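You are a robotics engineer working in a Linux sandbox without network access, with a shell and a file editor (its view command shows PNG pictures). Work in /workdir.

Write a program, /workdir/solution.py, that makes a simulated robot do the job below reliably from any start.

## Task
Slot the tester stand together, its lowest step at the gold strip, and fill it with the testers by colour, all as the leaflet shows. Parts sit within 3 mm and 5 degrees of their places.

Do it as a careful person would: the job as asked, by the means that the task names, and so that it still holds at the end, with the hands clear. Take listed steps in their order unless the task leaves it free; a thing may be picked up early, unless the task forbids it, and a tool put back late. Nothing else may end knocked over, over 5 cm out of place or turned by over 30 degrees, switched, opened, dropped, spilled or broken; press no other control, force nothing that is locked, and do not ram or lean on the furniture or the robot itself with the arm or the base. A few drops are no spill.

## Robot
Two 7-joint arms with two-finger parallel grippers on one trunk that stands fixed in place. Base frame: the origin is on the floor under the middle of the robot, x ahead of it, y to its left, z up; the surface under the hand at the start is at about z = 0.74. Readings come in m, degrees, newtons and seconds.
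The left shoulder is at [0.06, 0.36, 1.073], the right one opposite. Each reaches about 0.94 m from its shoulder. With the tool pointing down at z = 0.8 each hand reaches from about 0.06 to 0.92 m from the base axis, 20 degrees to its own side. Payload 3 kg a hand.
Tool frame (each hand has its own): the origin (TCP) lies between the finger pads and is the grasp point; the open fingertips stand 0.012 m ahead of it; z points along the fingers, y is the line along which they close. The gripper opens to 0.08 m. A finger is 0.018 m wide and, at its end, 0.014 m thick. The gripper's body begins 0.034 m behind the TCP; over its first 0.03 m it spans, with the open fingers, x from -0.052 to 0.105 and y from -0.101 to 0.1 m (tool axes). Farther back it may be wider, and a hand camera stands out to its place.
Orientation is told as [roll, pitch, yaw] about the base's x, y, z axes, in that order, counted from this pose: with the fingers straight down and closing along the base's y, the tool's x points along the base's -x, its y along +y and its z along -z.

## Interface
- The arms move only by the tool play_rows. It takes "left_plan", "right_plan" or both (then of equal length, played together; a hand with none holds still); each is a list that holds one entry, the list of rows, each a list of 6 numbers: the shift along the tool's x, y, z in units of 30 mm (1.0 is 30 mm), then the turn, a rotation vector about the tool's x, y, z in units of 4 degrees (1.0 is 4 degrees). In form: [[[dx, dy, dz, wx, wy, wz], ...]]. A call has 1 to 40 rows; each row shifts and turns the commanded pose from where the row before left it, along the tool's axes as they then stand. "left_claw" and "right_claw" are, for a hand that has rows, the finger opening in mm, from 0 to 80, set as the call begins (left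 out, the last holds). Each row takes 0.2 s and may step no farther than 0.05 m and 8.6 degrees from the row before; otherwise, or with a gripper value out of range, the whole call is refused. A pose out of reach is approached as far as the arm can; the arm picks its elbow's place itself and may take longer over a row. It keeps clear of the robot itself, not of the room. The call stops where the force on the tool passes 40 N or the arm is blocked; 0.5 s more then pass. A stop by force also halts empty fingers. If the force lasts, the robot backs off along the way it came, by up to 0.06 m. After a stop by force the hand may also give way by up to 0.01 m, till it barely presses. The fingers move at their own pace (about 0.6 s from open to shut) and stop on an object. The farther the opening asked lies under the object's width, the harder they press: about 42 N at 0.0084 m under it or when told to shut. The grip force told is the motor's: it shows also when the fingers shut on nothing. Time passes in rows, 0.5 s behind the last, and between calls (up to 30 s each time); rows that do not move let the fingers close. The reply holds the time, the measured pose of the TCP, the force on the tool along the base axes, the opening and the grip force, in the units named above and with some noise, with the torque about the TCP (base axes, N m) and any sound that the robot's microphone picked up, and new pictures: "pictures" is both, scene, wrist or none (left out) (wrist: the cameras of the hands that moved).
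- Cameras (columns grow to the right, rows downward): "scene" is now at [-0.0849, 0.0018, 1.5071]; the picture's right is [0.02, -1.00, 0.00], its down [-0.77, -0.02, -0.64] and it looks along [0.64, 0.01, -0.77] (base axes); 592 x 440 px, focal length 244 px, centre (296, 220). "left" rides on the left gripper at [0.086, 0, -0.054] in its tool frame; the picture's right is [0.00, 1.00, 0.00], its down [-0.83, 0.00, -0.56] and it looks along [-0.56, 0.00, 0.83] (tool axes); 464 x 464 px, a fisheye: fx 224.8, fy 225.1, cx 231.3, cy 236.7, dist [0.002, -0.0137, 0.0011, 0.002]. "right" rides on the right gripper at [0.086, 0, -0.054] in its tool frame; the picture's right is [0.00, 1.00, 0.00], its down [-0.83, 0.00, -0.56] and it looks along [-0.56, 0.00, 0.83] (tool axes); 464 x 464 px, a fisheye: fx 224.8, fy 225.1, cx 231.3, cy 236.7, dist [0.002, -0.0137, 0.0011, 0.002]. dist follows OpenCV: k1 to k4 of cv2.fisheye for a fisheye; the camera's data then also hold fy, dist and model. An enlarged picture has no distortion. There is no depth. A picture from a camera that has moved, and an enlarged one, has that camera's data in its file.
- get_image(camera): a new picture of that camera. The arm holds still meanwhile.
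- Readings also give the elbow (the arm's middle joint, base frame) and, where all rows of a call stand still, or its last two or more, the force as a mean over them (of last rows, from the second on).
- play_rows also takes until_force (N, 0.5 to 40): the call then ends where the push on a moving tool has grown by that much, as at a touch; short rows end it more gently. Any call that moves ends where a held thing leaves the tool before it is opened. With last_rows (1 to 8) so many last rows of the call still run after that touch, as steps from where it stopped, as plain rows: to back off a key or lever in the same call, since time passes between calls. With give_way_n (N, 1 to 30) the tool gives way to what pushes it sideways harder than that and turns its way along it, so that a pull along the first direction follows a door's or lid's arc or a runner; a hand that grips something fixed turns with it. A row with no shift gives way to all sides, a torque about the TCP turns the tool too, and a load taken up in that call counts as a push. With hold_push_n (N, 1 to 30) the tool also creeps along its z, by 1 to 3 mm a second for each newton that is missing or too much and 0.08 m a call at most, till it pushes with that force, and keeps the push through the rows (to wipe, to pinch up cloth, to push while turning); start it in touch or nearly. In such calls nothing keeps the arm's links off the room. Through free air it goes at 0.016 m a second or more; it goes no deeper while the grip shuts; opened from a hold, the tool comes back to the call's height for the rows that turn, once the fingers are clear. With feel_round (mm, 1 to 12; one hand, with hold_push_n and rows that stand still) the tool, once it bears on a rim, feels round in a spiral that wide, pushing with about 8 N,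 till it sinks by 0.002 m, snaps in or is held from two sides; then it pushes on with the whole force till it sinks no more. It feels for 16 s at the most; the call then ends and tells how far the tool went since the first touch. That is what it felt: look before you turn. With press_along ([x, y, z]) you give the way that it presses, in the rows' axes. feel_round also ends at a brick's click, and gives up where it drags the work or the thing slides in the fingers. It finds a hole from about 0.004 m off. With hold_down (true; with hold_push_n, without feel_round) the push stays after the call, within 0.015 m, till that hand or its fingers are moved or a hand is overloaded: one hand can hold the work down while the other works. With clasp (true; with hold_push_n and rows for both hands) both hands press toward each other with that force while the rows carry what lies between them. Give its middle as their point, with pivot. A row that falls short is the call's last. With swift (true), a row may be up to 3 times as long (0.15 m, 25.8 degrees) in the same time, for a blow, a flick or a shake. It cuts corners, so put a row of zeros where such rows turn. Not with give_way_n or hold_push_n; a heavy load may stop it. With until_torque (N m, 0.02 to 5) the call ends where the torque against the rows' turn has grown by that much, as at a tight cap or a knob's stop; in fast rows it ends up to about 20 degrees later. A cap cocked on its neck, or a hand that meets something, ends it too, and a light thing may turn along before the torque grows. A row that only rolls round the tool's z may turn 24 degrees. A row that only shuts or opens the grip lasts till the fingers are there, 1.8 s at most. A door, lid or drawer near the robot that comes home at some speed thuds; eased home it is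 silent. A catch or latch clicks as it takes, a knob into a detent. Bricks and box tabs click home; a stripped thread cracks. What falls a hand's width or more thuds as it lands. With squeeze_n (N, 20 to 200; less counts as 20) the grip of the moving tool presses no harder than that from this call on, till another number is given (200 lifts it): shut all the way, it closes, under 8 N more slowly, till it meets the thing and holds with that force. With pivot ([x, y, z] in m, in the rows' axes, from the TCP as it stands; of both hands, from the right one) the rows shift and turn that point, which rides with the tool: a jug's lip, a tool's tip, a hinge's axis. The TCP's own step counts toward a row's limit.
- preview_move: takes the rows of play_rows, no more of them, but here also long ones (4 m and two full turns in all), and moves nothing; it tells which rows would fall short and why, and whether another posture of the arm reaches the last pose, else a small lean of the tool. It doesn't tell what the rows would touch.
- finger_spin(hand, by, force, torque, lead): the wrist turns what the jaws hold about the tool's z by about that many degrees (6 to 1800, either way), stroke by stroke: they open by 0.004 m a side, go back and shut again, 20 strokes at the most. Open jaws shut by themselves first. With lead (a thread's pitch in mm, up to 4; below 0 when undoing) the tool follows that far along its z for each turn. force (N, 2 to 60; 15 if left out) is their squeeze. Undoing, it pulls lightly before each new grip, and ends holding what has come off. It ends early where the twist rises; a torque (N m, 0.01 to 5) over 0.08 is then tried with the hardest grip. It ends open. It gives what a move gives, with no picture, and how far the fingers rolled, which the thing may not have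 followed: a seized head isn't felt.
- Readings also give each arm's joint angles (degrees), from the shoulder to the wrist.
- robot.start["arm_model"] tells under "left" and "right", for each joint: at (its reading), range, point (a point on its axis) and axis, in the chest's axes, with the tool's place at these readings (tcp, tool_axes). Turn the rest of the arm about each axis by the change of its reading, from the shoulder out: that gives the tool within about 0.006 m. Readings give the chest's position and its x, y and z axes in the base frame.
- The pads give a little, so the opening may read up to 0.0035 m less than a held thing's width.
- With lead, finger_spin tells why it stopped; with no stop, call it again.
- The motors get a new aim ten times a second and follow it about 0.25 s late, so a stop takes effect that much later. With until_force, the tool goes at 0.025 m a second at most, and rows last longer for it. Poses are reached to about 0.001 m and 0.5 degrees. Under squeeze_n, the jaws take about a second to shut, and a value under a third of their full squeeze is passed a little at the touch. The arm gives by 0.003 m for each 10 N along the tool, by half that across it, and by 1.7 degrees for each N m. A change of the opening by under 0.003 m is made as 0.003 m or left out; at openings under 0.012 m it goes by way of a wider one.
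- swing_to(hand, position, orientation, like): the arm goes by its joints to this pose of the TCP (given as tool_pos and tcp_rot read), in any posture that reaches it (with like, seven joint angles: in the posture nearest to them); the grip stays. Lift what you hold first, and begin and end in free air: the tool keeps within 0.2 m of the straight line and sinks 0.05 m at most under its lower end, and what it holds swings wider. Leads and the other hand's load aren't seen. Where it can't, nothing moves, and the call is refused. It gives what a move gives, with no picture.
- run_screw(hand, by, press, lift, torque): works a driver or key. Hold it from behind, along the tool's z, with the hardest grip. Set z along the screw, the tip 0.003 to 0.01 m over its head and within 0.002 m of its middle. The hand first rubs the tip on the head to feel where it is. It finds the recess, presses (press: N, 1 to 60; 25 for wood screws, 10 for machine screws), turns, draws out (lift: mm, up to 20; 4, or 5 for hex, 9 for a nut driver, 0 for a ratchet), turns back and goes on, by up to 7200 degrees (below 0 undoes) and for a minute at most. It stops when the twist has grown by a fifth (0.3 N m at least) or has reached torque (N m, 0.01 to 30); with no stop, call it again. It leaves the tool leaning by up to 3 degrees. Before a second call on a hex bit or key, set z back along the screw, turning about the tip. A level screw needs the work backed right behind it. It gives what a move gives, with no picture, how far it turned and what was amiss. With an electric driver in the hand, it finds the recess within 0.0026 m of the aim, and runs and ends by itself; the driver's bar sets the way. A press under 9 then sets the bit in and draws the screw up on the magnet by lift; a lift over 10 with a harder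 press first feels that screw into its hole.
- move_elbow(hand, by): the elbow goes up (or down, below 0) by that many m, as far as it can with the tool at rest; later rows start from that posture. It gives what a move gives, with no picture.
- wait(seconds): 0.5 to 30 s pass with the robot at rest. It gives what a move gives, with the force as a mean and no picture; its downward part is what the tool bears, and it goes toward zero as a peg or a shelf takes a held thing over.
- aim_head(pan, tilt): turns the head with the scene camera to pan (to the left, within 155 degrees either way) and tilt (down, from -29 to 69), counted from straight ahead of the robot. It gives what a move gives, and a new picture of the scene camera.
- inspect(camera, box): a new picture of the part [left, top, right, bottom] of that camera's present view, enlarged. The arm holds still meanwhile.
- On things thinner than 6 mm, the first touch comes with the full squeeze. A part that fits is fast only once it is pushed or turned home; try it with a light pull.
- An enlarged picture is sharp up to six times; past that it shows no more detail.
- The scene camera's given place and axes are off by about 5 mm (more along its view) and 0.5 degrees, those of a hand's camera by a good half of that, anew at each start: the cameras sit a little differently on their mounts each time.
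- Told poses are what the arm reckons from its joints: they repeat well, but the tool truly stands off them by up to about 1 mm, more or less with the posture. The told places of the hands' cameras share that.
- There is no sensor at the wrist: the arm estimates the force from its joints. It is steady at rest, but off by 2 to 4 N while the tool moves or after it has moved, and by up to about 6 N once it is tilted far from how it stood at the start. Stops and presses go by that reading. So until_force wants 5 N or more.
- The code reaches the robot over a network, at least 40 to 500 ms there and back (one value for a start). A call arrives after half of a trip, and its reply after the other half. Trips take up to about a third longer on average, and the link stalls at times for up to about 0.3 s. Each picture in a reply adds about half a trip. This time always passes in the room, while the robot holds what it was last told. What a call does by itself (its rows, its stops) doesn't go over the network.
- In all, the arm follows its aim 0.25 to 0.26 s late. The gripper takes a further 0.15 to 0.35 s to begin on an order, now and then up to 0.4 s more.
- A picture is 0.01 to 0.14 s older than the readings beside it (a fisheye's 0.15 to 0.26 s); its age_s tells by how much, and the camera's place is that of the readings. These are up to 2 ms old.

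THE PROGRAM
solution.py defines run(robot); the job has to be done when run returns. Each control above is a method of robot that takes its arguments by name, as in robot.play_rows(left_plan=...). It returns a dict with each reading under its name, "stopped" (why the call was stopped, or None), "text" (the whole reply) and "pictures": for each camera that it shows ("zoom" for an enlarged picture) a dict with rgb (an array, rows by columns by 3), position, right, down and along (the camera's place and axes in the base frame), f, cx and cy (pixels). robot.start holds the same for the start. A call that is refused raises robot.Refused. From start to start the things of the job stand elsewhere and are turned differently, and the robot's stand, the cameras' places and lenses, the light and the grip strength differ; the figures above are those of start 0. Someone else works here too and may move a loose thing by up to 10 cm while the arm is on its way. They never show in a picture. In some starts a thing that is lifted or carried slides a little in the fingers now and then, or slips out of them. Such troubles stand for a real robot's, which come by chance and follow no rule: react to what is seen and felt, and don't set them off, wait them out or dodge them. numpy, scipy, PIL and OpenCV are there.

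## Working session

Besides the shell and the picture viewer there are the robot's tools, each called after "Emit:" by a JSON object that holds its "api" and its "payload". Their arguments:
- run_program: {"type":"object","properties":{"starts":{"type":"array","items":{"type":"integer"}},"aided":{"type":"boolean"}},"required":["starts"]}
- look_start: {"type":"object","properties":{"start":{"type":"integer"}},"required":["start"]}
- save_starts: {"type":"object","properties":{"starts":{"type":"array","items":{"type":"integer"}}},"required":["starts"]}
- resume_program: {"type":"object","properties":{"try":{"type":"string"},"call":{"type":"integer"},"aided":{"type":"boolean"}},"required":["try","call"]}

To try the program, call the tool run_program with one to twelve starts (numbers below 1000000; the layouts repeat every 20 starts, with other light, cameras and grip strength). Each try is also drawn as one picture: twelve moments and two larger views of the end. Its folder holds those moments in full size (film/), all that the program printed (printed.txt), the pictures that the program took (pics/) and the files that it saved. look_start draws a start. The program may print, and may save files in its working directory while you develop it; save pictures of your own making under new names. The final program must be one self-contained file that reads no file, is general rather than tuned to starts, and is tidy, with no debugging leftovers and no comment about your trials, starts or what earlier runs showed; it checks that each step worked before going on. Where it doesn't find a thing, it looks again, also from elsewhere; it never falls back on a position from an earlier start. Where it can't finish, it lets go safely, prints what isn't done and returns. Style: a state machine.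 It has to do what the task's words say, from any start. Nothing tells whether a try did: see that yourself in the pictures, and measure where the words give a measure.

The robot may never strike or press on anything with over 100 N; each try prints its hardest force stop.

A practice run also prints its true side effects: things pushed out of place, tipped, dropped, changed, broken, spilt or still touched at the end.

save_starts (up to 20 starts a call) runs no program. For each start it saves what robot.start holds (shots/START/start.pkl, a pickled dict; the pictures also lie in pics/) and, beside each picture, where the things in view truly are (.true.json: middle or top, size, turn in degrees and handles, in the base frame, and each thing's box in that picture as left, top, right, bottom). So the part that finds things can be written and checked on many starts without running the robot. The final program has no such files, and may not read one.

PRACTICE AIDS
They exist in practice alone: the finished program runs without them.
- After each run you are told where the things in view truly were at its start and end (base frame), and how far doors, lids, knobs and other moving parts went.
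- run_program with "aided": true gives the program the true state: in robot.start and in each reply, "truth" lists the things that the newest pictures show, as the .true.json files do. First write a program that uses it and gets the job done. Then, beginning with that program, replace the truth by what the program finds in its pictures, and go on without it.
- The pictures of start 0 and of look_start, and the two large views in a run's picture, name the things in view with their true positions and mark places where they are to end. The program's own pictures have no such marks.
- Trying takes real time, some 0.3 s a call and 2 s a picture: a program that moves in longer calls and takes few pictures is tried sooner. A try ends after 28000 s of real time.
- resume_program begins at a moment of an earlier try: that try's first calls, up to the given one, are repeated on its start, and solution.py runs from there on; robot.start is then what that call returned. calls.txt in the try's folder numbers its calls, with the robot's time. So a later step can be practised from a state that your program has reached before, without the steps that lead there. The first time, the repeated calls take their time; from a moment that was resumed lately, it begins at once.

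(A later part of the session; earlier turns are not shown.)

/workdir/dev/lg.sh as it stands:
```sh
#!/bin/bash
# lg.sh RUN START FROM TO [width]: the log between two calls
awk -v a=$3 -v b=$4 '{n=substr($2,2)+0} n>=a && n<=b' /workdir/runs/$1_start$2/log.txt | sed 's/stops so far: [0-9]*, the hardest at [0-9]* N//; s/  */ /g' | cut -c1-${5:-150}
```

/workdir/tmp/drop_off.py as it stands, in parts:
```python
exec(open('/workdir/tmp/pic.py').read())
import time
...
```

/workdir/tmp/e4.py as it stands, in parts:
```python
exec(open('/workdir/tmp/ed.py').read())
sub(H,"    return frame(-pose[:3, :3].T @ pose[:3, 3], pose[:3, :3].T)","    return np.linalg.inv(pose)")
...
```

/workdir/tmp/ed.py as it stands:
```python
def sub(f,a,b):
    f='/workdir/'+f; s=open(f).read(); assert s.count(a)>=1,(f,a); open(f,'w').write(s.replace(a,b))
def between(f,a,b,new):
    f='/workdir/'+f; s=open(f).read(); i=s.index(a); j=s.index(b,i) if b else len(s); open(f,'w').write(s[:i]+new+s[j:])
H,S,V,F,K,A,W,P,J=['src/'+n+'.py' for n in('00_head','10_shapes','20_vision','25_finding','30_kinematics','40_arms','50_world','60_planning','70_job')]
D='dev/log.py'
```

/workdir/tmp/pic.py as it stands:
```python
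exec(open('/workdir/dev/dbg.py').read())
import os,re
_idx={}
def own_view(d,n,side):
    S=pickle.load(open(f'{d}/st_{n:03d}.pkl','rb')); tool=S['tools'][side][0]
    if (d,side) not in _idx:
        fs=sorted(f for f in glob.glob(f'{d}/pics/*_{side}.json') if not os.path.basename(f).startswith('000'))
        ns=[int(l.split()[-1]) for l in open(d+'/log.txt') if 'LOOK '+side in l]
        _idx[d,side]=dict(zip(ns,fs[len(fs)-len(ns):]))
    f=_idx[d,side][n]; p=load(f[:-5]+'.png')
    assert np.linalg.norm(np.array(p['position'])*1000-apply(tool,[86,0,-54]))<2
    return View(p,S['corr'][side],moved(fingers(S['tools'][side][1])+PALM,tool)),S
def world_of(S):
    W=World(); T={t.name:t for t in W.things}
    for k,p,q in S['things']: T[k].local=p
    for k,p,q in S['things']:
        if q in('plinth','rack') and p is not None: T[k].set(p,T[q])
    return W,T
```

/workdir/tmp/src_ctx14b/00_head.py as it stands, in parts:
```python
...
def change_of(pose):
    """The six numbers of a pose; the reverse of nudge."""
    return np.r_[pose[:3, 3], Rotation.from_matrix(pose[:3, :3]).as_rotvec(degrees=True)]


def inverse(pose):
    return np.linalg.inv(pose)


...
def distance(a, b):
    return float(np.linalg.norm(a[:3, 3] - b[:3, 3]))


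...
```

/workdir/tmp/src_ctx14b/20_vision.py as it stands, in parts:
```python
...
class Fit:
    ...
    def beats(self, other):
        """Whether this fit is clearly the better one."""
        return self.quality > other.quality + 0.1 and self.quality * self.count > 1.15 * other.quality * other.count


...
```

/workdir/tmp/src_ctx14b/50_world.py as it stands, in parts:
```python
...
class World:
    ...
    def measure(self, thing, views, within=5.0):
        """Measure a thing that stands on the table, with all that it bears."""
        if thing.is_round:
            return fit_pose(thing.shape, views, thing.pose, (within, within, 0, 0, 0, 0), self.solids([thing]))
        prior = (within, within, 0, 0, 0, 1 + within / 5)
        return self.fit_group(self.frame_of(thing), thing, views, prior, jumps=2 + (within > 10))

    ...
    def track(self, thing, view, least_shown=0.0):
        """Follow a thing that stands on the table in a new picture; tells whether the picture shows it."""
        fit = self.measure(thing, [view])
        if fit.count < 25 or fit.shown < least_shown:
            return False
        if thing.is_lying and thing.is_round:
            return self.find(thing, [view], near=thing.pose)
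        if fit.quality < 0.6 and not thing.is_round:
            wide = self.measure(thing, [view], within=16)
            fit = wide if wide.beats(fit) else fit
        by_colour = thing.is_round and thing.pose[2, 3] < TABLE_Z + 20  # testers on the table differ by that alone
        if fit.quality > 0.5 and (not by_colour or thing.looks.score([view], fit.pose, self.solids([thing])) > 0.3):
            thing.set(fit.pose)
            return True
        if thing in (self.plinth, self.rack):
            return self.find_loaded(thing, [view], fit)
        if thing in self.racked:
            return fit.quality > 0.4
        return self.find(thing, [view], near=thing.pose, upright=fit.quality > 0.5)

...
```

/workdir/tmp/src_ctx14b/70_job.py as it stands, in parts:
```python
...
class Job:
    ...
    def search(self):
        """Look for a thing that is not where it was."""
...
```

```bash
cd /workdir; d=runs/050_start346; python3 dev/mont.py tmp/m.jpg 3 620 $d/ov_046.jpg $d/ov_051.jpg $d/ov_056.jpg; sed -n 75,243p src/20_vision.py
```

```text
            for piece in np.array_split(points[np.argsort(self.pixels(points)[:, 0])], 1 + len(points) // 150):
                cv2.fillConvexPoly(mask, cv2.convexHull(self.pixels(piece).round().astype(np.int32)), 0)
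        return cv2.erode(mask, np.ones((7, 7), np.uint8)).astype(np.float32)

    @cached_property
    def gradient(self):
        """The change of each colour along x and y, as a share of the brightness round about."""
        smooth, level = (cv2.GaussianBlur(self.rgb, (0, 0), blur) for blur in (0.8, 6))
        return [cv2.Sobel(smooth, cv2.CV_32F, dx, 1 - dx, scale=1 / 8) / (level + 0.12) for dx in (1, 0)]

    @cached_property
    def balanced(self):
        """The picture scaled so that the table has its own blue."""
        pixels = self.pixels(grid(np.arange(300, 800, 8), np.arange(-550, 550, 8), [TABLE_Z]))[None]
        seen = sample(self.rgb, pixels)[sample(self.free, pixels) > 0.99]
        blueness = (seen[:, 2] - seen[:, 0]) / (seen.sum(1) + 0.1)
        if len(seen) < 30:
            return self.rgb
        table = seen[blueness > np.percentile(blueness, 90) - 0.045]
        return cv2.GaussianBlur(self.rgb, (0, 0), 0.6) * TABLE_RGB / np.median(table, 0)

    @cached_property
    def materials(self):
        """For each material, how likely each pixel shows it."""
        hue, saturation, brightness = cv2.split(cv2.cvtColor(self.balanced.astype(np.float32), cv2.COLOR_RGB2HSV))
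        hue, brightness = np.radians(hue), np.log(brightness + 0.04)
        likely = {}
        for name, (h, s, v) in COLOURS.items():
            off_hue = 2 * saturation * s * (1 - np.cos(hue - np.float32(np.radians(h)))) / 0.055 ** 2
            off_saturation = ((saturation - s) / (0.05 + 0.1 * s)) ** 2
            off_brightness = ((brightness - np.float32(np.log(v + 0.04))) / 0.24) ** 2
            likely[name] = (1 + (off_hue + off_saturation + off_brightness) / 8) ** -5
        total = sum(likely.values()) + 0.002
        return {name: (value / total).astype(np.float32) for name, value in likely.items()}


# ---------------------------------------------------------------------------------------------------
# Measuring things, by their edges
# ---------------------------------------------------------------------------------------------------

@dataclass
class Fit:
    pose: np.ndarray
    quality: float  # the share of the expected edges that the pictures show
    count: int      # how many edge samples were expected
    shown: float = 1.0  # their share of those that would show if nothing hid them

    def beats(self, other):
        """Whether this fit is clearly the better one."""
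        return self.quality > other.quality + 0.1 and self.quality * self.count > 1.15 * other.quality * other.count


def edge_profiles(view, pixels, normals, reach):
    """The strength (0 to 1) of edges found across each expected edge, and their exact offsets."""
    offsets = np.arange(-reach - 1, reach + 2)
    line = pixels[:, None] + offsets[:, None] * normals[:, None]
    tangents = normals[:, ::-1] * (1, -1)
    gx, gy = (sum(sample(part, line + along * tangents[:, None]) for along in (-1.5, 0, 1.5)) / 3
              for part in view.gradient)
    across, along = (np.linalg.norm(gx * way[:, :1, None] + gy * way[:, 1:, None], axis=-1)
                     for way in (normals, tangents))
    before, here, after = across[:, :-2], across[:, 1:-1], across[:, 2:]
    clean = np.maximum(here - 1.5 * along[:, 1:-1], 0) ** 2
    strength = clean / (clean + 0.025 ** 2) * (here > before) * (here >= after) * view.contains(line[:, 1:-1])
    return strength, offsets[1:-1] + 0.5 * (after - before) / np.maximum(2 * here - before - after, 1e-9)


def gather_edges(shape, views, placing, guess, spread, blockers):
    """For the shape's edges in sight: how they move with each unknown, and the edges found near them."""
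    found = []
    for view in views:
        to_camera = placing(guess, view)
        points, tangents = shape.edges(inverse(to_camera)[:3, 3])
        pixels = view.project(apply(to_camera, points))
        ways = view.project(apply(to_camera, points + 0.1 * tangents)) - pixels
        lengths = np.linalg.norm(ways, axis=1) * np.linalg.norm(apply(to_camera, points), axis=1)
        seen = view.contains(pixels) & (lengths > 0.02 * view.focal[0])  # an edge seen end-on tells nothing
        in_room = apply(view.pose @ to_camera, points)
        for solid in list(blockers) + view.hand:
            seen &= ~solid.hides(view.eye, in_room + 1.0 * unit(view.eye - in_room), grow=-0.2)
        if seen.any():
            points, pixels, normals = points[seen], pixels[seen], unit(ways[seen, ::-1] * (1, -1))
            nudged = [view.project(apply(placing(guess + 0.01 * step, view), points)) for step in np.eye(len(guess))]
            slopes = [((there - pixels) * normals).sum(1) * 100 for there in nudged]
            found.append((view, pixels, normals, np.array(slopes).T))
    if not found:
        return None
    slopes = np.concatenate([item[3] for item in found])
    reach = int(np.clip(2.2 * np.percentile(np.linalg.norm(slopes * spread, axis=1), 85), 5, 60))
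    profiles = [edge_profiles(view, pixels, normals, reach) for view, pixels, normals, _ in found]
    return slopes, np.concatenate([p[0] for p in profiles]), np.concatenate([p[1] for p in profiles])


def best_jump(slopes, strength, spread, guess, prior):
    """The change of the unknowns that lays most expected edges on found ones, by narrowing random trials."""
    random = np.random.default_rng(0)
    chosen = random.permutation(len(slopes))[:450]
    slopes, strength, reach = slopes[chosen], strength[chosen].astype(np.float32), strength.shape[1] // 2
    width = max(1.0, 0.2 * np.median(np.linalg.norm(slopes * spread, axis=1)))
    seeds, scatter = np.zeros((1, len(spread))), spread
    for _ in range(5):
        trials = seeds[random.integers(len(seeds), size=2500)] + random.normal(size=(2500, len(spread))) * scatter
        trials = np.concatenate([seeds, trials])
        padded = np.pad(strength, ((0, 0), (int(3 * width) + 2,) * 2))
        near = np.max([np.roll(padded, k, 1) * np.exp(-0.5 * (k / width) ** 2)
                       for k in range(-int(2.5 * width), int(2.5 * width) + 1)], 0)
        columns = np.clip((trials @ slopes.T + reach + int(3 * width) + 2.5).astype(int), 0, near.shape[1] - 1)
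        scores = near[np.arange(len(slopes)), columns].mean(1) - 0.002 * (((guess + trials) / prior) ** 2).sum(1)
        seeds = trials[np.argsort(-scores)[:25]]
        scatter, width = scatter * 0.45, max(0.9, width * 0.7)
    return seeds[0]


def fit_edges(shape, views, placing, prior, blockers=(), jumps=2):
    """Fit unknowns, expected near 0 within prior, where placing(unknowns, view) puts the shape in a camera."""
    prior = np.maximum(np.array(prior, float), 1e-4)
    guess = np.zeros(len(prior))
    for share in [1, 0.4, 0.4][:jumps] + [0, 0]:
        edges = gather_edges(shape, views, placing, guess, prior * share, blockers)
        if edges is None or len(edges[0]) < 12:
            return guess, 0.0, 0
        slopes, strength, offsets = edges
        change = best_jump(slopes, strength, prior * share, guess, prior) if share else np.zeros(len(prior))
        for width in (1.5, 1.0, 0.8, 0.7, 0.7):
            misses = offsets - (slopes @ change)[:, None]
            match = strength * np.exp(-0.5 * (misses / width) ** 2)
            weights, misses = match.max(1), misses[np.arange(len(match)), match.argmax(1)]
            weighted = slopes.T * weights * min(1, 400 / len(weights))  # samples along an edge err alike
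            change += np.linalg.solve(weighted @ slopes + np.diag(prior ** -2.0),
                                      weighted @ misses - (guess + change) / prior ** 2)
        guess, matched = guess + change, (np.abs(misses) < 1.0) & (weights > 0.15)
    telling = slopes[:, :2] ** 2 + 1e-9  # a shape that is off along one way still matches the edges that run that way
    return guess, float(min(matched.mean(), 0.2 + (matched @ telling / telling.sum(0)).min())), len(matched)


def fit_pose(shape, views, pose, prior, blockers=(), pivot=np.eye(4), jumps=2):
    """Measure a thing expected at pose; prior tells how far it may be off along and about the pivot's axes."""
    def placed(change):
        return pose @ pivot @ nudge(change) @ inverse(pivot)

    change, quality, count = fit_edges(shape, views, lambda change, view: inverse(view.pose) @ placed(change),
                                       prior, blockers, jumps)
    unhidden = max(len(shape.edges(apply(inverse(placed(change)), view.eye))[0]) for view in views)
    return Fit(placed(change), quality, count, count / max(unhidden, 1))


def fit_camera(shots, plinth, camera_prior, play, blockers):
    """Correct a camera by its shots of the plinth, each a list of views from one place; the plinth may be off by play.

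    Sets the views right, and gives the camera's correction and the plinth's fit.
    """
    def placing(change, view):
        return inverse(view.told @ nudge(change[:6])) @ plinth @ nudge(change[6:])

    def misses(change):
        return np.r_[np.ravel([apply(placing(change, shot[0]), corners) - there for shot, there in zip(shots, seen)]),
                     change / prior]

    prior = np.array([*camera_prior, play, play, 0.5, 1e-3, 1e-3, play / 4])
    corners, views = slab(-135, 135, -112, 112, 0, 200), sum(shots, [])
    fits = [fit_pose(PLINTH, shot, plinth, (10, 10, 5, 0.4, 0.4, 1.5), blockers, jumps=3) for shot in shots]
    seen = [apply(inverse(shot[0].pose) @ fit.pose, corners) for shot, fit in zip(shots, fits)]
    rough = least_squares(misses, np.zeros(12), x_scale=prior).x
    fine, quality, count = fit_edges(PLINTH, views, lambda change, view: placing(rough + change, view),
                                     prior, blockers, jumps=0)
    change = rough + fine
    for view in views:
        view.pose = view.told @ nudge(change[:6])
    return nudge(change[:6]), Fit(plinth @ nudge(change[6:] * (1, 1, 0, 0, 0, 1)), quality, count)
```

View /workdir/tmp/m.jpg

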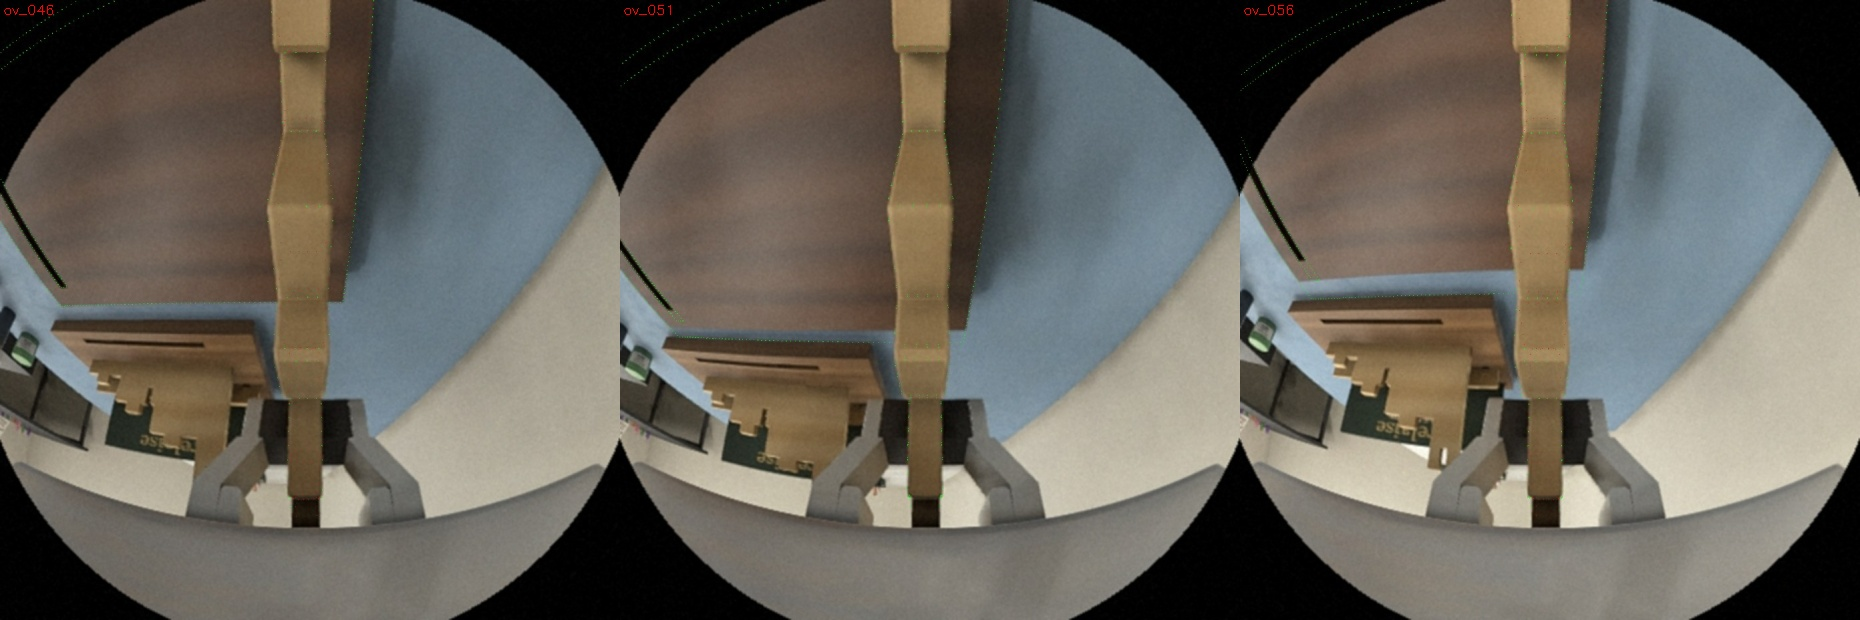

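```bash
cd /workdir; dev/lg.sh 050 343 152 158 150; echo; dev/lg.sh 050 350 197 201 130 | grep -v STATE.choose; echo; dev/lg.sh 050 351 238 242 150;echo; dev/lg.sh 050 351 372 400 150 | grep -v "STATE choose" | head -60
```

```text
288.1 #152 play_ l 1 {'until_force': 10} [400.1 529.9 756.8] [ -0.1 0. -150.6] F [1.4 1.2 0.8] gap 34.7 
289.4 #153 play_ l 1 {'left_claw': 0.0} [400.2 529.9 757. ] [ -0.1 0. -150.6] F [1.4 1.4 0.9] gap 0.0 
290.7 #154 play_ l 1 {'left_claw': 35.0} [400.2 529.9 757. ] [ -0.1 0. -150.6] F [1.2 1.4 1. ] gap 35.0 
292.0 #155 play_ l 3 [399.7 529.9 859.6] [ -0.1 0.1 -150.6] F [ 1.4 0.9 -0.8] gap 35.0 
292.0 #155 STATE failed top shelf
292.0 #155 STATE choose
292.0 #155 STATE take top shelf left turn 180 grip [0] seating True
293.4 #156 play_ l 3 {'left_claw': 35.0} [399.9 529.6 859.6] [ -0.1 0. -150.6] F [ 1.2 0.3 -1. ] gap 35.0 
293.4 #156 LOOK left 156
293.4 #156 fit group1 pr 5.0 d [-0.7 7.5 -0. -0. 0. 3.4] q 0.19 388 1.0
293.4 #156 fit group1 pr 16 d [ 24.1 -45.1 0. -0. 0. 3.5] q 0.99 388 1.0
293.4 #156 STATE failed top shelf
293.4 #156 STATE choose
293.4 #156 STATE take top shelf left turn 0 grip [0] seating True
299.1 #157 swing l 0 [372.6 486.9 860. ] [ 0.1 -0.1 32.7] F [0.4 0.2 0.5] gap 35.0 
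300.4 #158 play_ l 3 {'left_claw': 35.0} [372.6 486.9 860. ] [ 0.1 0. 32.6] F [0.7 0. 0.5] gap 35.0 
300.4 #158 LOOK left 158
300.4 #158 fit group1 pr 5.0 d [-0.3 0.2 0. 0. 0. -0.2] q 0.99 388 1.0
300.4 #158 fit DROPPER pr 5.0 d [ 1.3 -0.3 -0. -0. -0. 0. ] q 0.75 159 0.8

342.3 #197 play_ l 1 {'left_claw': 0.0} [568.3 185.9 756.9] [ -0.1 -0.1 -97.1] F [0.3 1.1 2.8] gap 0.0 
343.5 #198 play_ l 1 {'left_claw': 35.0} [568.3 185.9 756.9] [ -0.1 -0.1 -97.1] F [0.2 1.2 2.8] gap 35.0 
344.7 #199 play_ l 3 [567.7 186.7 859.9] [ 0. -0.1 -97.1] F [-1.5 0.1 1.3] gap 35.0 
344.7 #199 STATE failed top shelf
344.7 #199 STATE take top shelf left turn 180 grip [0] seating True
346.0 #200 play_ l 3 {'left_claw': 35.0} [568.2 186.5 859.8] [ -0.1 -0.1 -97.1] F [-1.8 0.6 1.2] gap 35.0 
346.0 #200 LOOK left 200
346.0 #200 fit group1 pr 5.0 d [-1. 9.2 0. 0. -0. -5. ] q 0.18 388 1.0
346.0 #200 fit group1 pr 16 d [-8.2 9.9 0. 0. 0. -5. ] q 0.18 388 1.0
346.0 #200 fit BOTTLE_SHELF pr 5 d [-6.2 0.1 0. -0. -0. 1.9] q 1.00 318 1.0
346.0 #200 fit BOTTLE_SHELF pr 5 d [ 1.4 -1.5 0. -0. 0. 1.9] q 0.38 313 1.0
346.0 #200 fit BOTTLE_SHELF pr 5 d [-12.5 -1.1 0. -0. -0. -2.1] q 0.35 318 1.0
346.0 #200 fit group0 pr 1 d [ 0.4 -0.2 -0. -0. -0. 0. ] q 0.02 96 1.0
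346.0 #200 fit group0 pr 1 d [-0.1 -0. 0. -0. 0. -0. ] q 1.00 128 1.0
346.0 #200 fit group0 pr 1 d [ 2.3 -0.1 -0. 0. -0. -0. ] q 0.09 96 1.0
346.0 #200 fit group0 pr 1 d [ 0.4 -0.9 0. 0. 0. -0. ] q 0.09 128 1.0
346.0 #200 fit group0 pr 1 d [ 0.9 -0.3 0. 0. -0. -0. ] q 0.08 96 1.0
346.0 #200 fit group0 pr 1 d [-1.1 -0.1 0. 0. 0. 0. ] q 0.06 128 1.0
346.0 #200 find top shelf True [552.5 257.9 740. -12.1] near
346.0 #200 fit POT pr 5.0 d [-0.7 -1.2 0. 0. 0. 0. ] q 0.83 30 0.3
346.0 #200 STATE failed top shelf
346.0 #200 STATE take top shelf left turn 0 grip [0] seating True
347.7 #201 play_ l 1 [568.1 186.3 899.3] [ -0.1 -0.1 -97.1] F [-0.6 -0.2 -0.4] gap 35.0 

413.3 #238 play_ l 1 {'left_claw': 26.5} [620.6 47.6 925.2] [ 0.4 -19.4 -1.2] F [-2.2 1.4 1.5] gap 26.1 
413.3 #238 STATE check
414.9 #239 play_ l 5 [620.4 47.4 980.2] [ 0.4 -19.4 -1.2] F [-2.3 2.7 1.2] gap 26.1 
414.9 #239 LOOK left 239
414.9 #239 fit group22 pr 5.0 d [-0. 0.1 0. 0. -0. 0. ] q 0.73 1175 0.7
414.9 #239 fit SPRAY pr 1.5 d [-0.5 0.6 0.6 0.1 0.9 -0. ] q 0.84 132 0.8
414.9 #239 fit SPRAY pr 3 d [-1.7 0.6 -3.5 0.2 1.9 -0. ] q 0.85 132 0.8
414.9 #239 SEATED teal spray q 0.84 h 0.6
414.9 #239 STATE choose
414.9 #239 STATE take black spray left turn 135 grip [0] seating True
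422.5 #240 swing l 0 [316.2 310.1 950.1] [ -0.2 -20.2 135. ] F [-0.2 -0.9 -0.2] gap 26.1 
424.1 #241 play_ l 5 {'left_claw': 31.5} [316.7 310.4 860.1] [ -0.1 -20. 135.1] F [-1.5 -0.9 1.9] gap 31.1 
424.1 #241 LOOK left 241
424.1 #241 fit SPRAY pr 5.0 d [-7.1 -8. 0. -0. -0. 0. ] q 0.79 162 1.0
424.1 #241 fit DROPPER pr 5.0 d [-0.4 1.4 -0. 0. 0. 0. ] q 0.73 168 0.9
424.1 #241 fit POT pr 5.0 d [ 2. 1. -0. -0. -0. 0.] q 0.96 112 1.0
424.1 #241 STATE failed black spray
424.1 #241 STATE choose
424.1 #241 STATE take black spray left turn 150 grip [1] seating True
425.8 #242 play_ l 1 [316.8 310.4 875.2] [ -0.1 -19.9 135.1] F [-1.2 1. 0.4] gap 31.1 

671.1 #372 play_ r 3 {'right_claw': 52.5} [ 539.9 -354.2 860.3] [ -0.1 -20. 75.2] F [ 0.8 -0.2 0. ] gap 52.2 
671.1 #372 LOOK right 372
671.1 #372 fit POT pr 5.0 d [ 1.3 -0.8 -0. 0. 0. -0. ] q 0.96 114 1.0
671.1 #372 fit group1 pr 5.0 d [ 1.1 2.3 0. 0. -0. -0.6] q 0.81 273 0.9
672.8 #373 play_ r 4 [ 540.8 -354.9 807.1] [ -0.1 -20.1 75.2] F [-0.3 -1.3 -1.4] gap 52.2 
674.8 #374 play_ r 1 {'until_force': 10} [ 541.2 -354.7 771.2] [ -0.1 -20. 75.3] F [ 0.3 -0.2 0.1] gap 52.2 
676.0 #375 play_ r 1 {'right_claw': 0.0} [ 541.2 -354.8 771.2] [ -0.1 -20. 75.2] F [ 0.6 -0.2 0.3] gap 0.0 
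677.3 #376 play_ r 1 {'right_claw': 52.5} [ 541.2 -354.8 771.2] [ -0.1 -20. 75.3] F [ 0.5 -0.3 0.2] gap 52.0 
678.3 #377 play_ r 2 [ 540.5 -355. 859.6] [ -0.1 -20. 75.1] F [ 0.2 -0.4 -1.5] gap 52.0 
678.3 #377 STATE failed green pot
678.3 #377 STATE take green pot right turn 120 grip [0] seating True
680.5 #378 swing r 0 [ 540.5 -354.9 860.5] [ -0.1 -20. 120.2] F [ 0.2 -0.9 -0.6] gap 52.0 
681.6 #379 play_ r 3 {'right_claw': 52.5} [ 540.7 -354.9 860.5] [ -0.1 -20. 120. ] F [-0.1 -1. -0.8] gap 52.0 
681.6 #379 LOOK right 379
681.6 #379 fit POT pr 5.0 d [-4.2 12.3 0. -0. -0. -0. ] q 0.10 114 1.0
681.6 #379 fit POT pr 5 d [-1. -2.8 -0. -0. 0. 0. ] q 0.71 114 1.0
681.6 #379 fit POT pr 5 d [ 8.1 -7. -0. -0. -0. 0. ] q 0.18 114 1.0
681.6 #379 fit POT pr 5 d [ 15.1 -13.2 -0. -0. 0. 0. ] q 0.42 114 1.0
681.6 #379 find green pot True [ 441.7 -347.7 740. 0. ] near
681.6 #379 fit group1 pr 5.0 d [ 0.4 -1.5 0. 0. -0. 0.3] q 0.73 292 1.0
681.6 #379 STATE failed green pot
681.6 #379 STATE take green pot right turn 165 grip [0] seating True
684.2 #380 swing r 0 [ 441.9 -348. 860.3] [ -0.2 -19.8 165.1] F [ 0.5 -1.1 0.1] gap 52.0 
685.4 #381 play_ r 3 {'right_claw': 52.5} [ 441.6 -348. 860.1] [ -0.1 -20. 164.9] F [ 0.6 -1. -0.1] gap 52.0 
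685.4 #381 LOOK right 381
685.4 #381 fit POT pr 5.0 d [ 1.6 -0.1 -0. 0. -0. 0. ] q 0.64 112 1.0
686.9 #382 play_ r 4 [ 442.9 -347.5 807.9] [ -0.1 -20. 164.9] F [-0.9 0.5 0.7] gap 52.0 
688.9 #383 play_ r 1 {'until_force': 10} [ 443.3 -347.6 771.3] [ -0.1 -20. 164.9] F [-0.1 -0.6 0.2] gap 52.0 
690.4 #384 play_ r 1 {'right_claw': 0.0} [ 443.3 -347.5 771.3] [ -0.1 -19.9 164.9] F [-0.2 -0.6 -0.1] gap 39.1 
691.6 #385 play_ r 3 [ 442.6 -347.8 795.8] [ -0.1 -20. 164.9] F [-0.2 0. -0.3] gap 39.1 
691.6 #385 STATE put green pot right turn 165 grip [0] seating True
693.1 #386 play_ r 3 [ 442.8 -347.4 925. ] [ 0. -19.7 164.8] F [-1.2 0.1 -0.3] gap 23.0 STOP the held thing left the tool 
693.1 #386 STATE recover
694.6 #387 STATE failed green pot
694.6 #387 STATE search
695.4 #388 play_ l 1 [ 359.8 599.9 1130.3] [ -0.1 -28. -72. ] F [-1.7 -1.2 0.9] gap 47.2 
696.4 #389 play_ r 2 [ 442.1 -347.9 1009.5] [ 0. -19.7 164.8] F [-0.2 -0.4 -0.4] gap 0.0 
696.4 #389 STATE look_for 
698.6 #390 swing r 0 [ 359.4 -600.2 1130.4] [ -0.3 -27.9 72. ] F [ 1. -0.8 -1.5] gap 0.0 
699.6 #393 find green pot True [ 466.3 -344.4 740. 0. ] 
699.6 #393 STATE take green pot left turn 285 grip [0] seating True
704.0 #394 swing l 0 [ 679.7 272.9 1077.6] [ -3.3 -13.2 -71.4] F [-2.5 -0.2 1.2] gap 47.2 
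707.0 #395 swing l 0 [ 466.7 -343.4 950.1] [ 0.1 -20.1 -75. ] F [-2.7 1.1 1.5] gap 47.2 
709.4 #396 play_ l 5 {'left_claw': 52.5} [ 466.2 -344.7 860.1] [ 0.1 -20.1 -75. ] F [-0.6 -0.1 -0.1] gap 52.2 
709.4 #396 LOOK left 396
709.4 #396 fit POT pr 5.0 d [ 2.7 0.8 -0. -0. -0. 0. ] q 0.83 112 1.0
709.4 #396 fit group1 pr 5.0 d [-1.6 0.4 -0. 0. 0. 0.4] q 1.00 78 0.3
711.1 #397 play_ l 4 [ 468.8 -343.9 807.2] [ 0.1 -20.1 -75. ] F [-2. 1.6 2.9] gap 52.2 
713.1 #398 play_ l 1 {'until_force': 10} [ 468.8 -343.5 771.1] [ 0.1 -20.1 -75.1] F [0.4 0.1 2.8] gap 52.2 
714.8 #399 play_ l 1 {'left_claw': 0.0} [ 468.8 -343.5 771.1] [ 0.1 -20.1 -75.1] F [0.4 0.2 2.3] gap 39.1 
716.0 #400 play_ l 3 [ 468.7 -343.3 796.1] [ 0.1 -20.1 -75.1] F [1.1 1.1 0.4] gap 39.1 
716.0 #400 STATE put green pot left turn 285 grip [0] seating True
```

```bash
cd /workdir; python3 - <<'E'
exec(open('/workdir/tmp/ed.py').read())
sub(W,"""        if fit.quality < 0.6 and not thing.is_round:
            wide =""","""        if distance(fit.pose, thing.pose) > 3 and not thing.is_round:  # one edge may have been taken for another
            unmoved = self.measure(thing, [view], within=1)
            fit = fit if fit.beats(unmoved) else unmoved
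        if fit.quality < 0.6 and not thing.is_round:
            wide =""")
E
cat > tmp/t11.py <<'E'
exec(open('/workdir/tmp/pic.py').read())
np.set_printoptions(precision=1,suppress=True,linewidth=200)
d='/workdir/runs/050_start346'
v,S=own_view(d,51,'right'); W,T=world_of(S); p=W.plinth.pose
print(W.track(W.plinth,v),change_of(inverse(p)@W.plinth.pose))
E
python3 tmp/t11.py
# how often did a tracked frame jump by more than 3 mm in the logs?
grep -h -E "fit group[0-9]+ pr 5.0" runs/04[27]_*/log.txt runs/050_*/log.txt | python3 -c "
import sys,re,numpy as np
R=[]
for l in sys.stdin:
    m=re.search(r'd \[(.*?)\] q ([\d.]+)',l); v=np.array(m[1].split(),float); R.append((np.linalg.norm(v[:3]),float(m[2])))
R=np.array(R); print(len(R),(R[:,0]>3).sum(),((R[:,0]>3)&(R[:,1]>0.6)).sum(),((R[:,0]>8)&(R[:,1]>0.6)).sum())"
grep -E "fit group[0-9]+ pr 5.0" runs/04[27]_*/log.txt runs/050_*/log.txt | python3 -c "
import sys,re,numpy as np
for l in sys.stdin:
    m=re.search(r'd \[(.*?)\] q ([\d.]+)',l); v=np.array(m[1].split(),float)
    if np.linalg.norm(v[:3])>6.5 and float(m[2])>0.55: print(re.sub(' +',' ',l.strip().replace('/log.txt',''))[5:120])" | head -50
```

```text
True [-0.2  0.9  0.   0.  -0.  -0. ]
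2347 50 43 2
042_start309:157.8 #83 fit group1 pr 5.0 d [-1.4 6.5 0. 0. 0. -1.2] q 0.97 538 1.0
047_start329:170.4 #86 fit group1 pr 5.0 d [ 1. 6.8 -0. -0. -0. -1.7] q 0.99 537 1.0
050_start346:112.4 #51 fit group1 pr 5.0 d [-0.2 16.5 0. 0. -0. -0. ] q 0.85 191 0.3
050_start346:117.5 #56 fit group1 pr 5.0 d [-0. 10.1 -0. -0. 0. 0.1] q 0.82 219 0.4
050_start346:135.0 #72 fit group1 pr 5.0 d [ 0. 7.6 -0. -0. 0. 0.2] q 0.80 220 0.4
050_start346:140.5 #77 fit group1 pr 5.0 d [-0.2 -6.8 0. -0. -0. -0.1] q 0.80 167 0.3
050_start346:152.3 #88 fit group1 pr 5.0 d [ 0.4 7.2 0. -0. 0. 0. ] q 0.81 223 0.4
050_start346:169.5 #104 fit group1 pr 5.0 d [ 0.2 7. -0. -0. 0. 0.2] q 0.81 229 0.4
050_start350: 93.1 #43 fit group1 pr 5.0 d [ 1.3 -6.9 0. -0. 0. 1.5] q 0.98 539 1.0
```

```bash
cd /workdir && ls && wc -l src/*.py && cat dev/build.sh && ls runs | tail -15
```

```text
dev
pics
runs
shots
solution.py
src
start0
tmp
   100 src/00_head.py
   237 src/10_shapes.py
   243 src/20_vision.py
   176 src/25_finding.py
    93 src/30_kinematics.py
   135 src/40_arms.py
   393 src/50_world.py
   284 src/60_planning.py
   471 src/70_job.py
  2132 total
#!/bin/bash
# usage: build.sh [extra dev files...]
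cd /workdir; cat src/*.py "$@" > solution.py; python3 -c "import ast;ast.parse(open('solution.py').read())" && wc -l solution.py
047_start336
048_start320
049_start327
050_start340
050_start341
050_start342
050_start343
050_start344
050_start345
050_start346
050_start347
050_start348
050_start349
050_start350
050_start351
```

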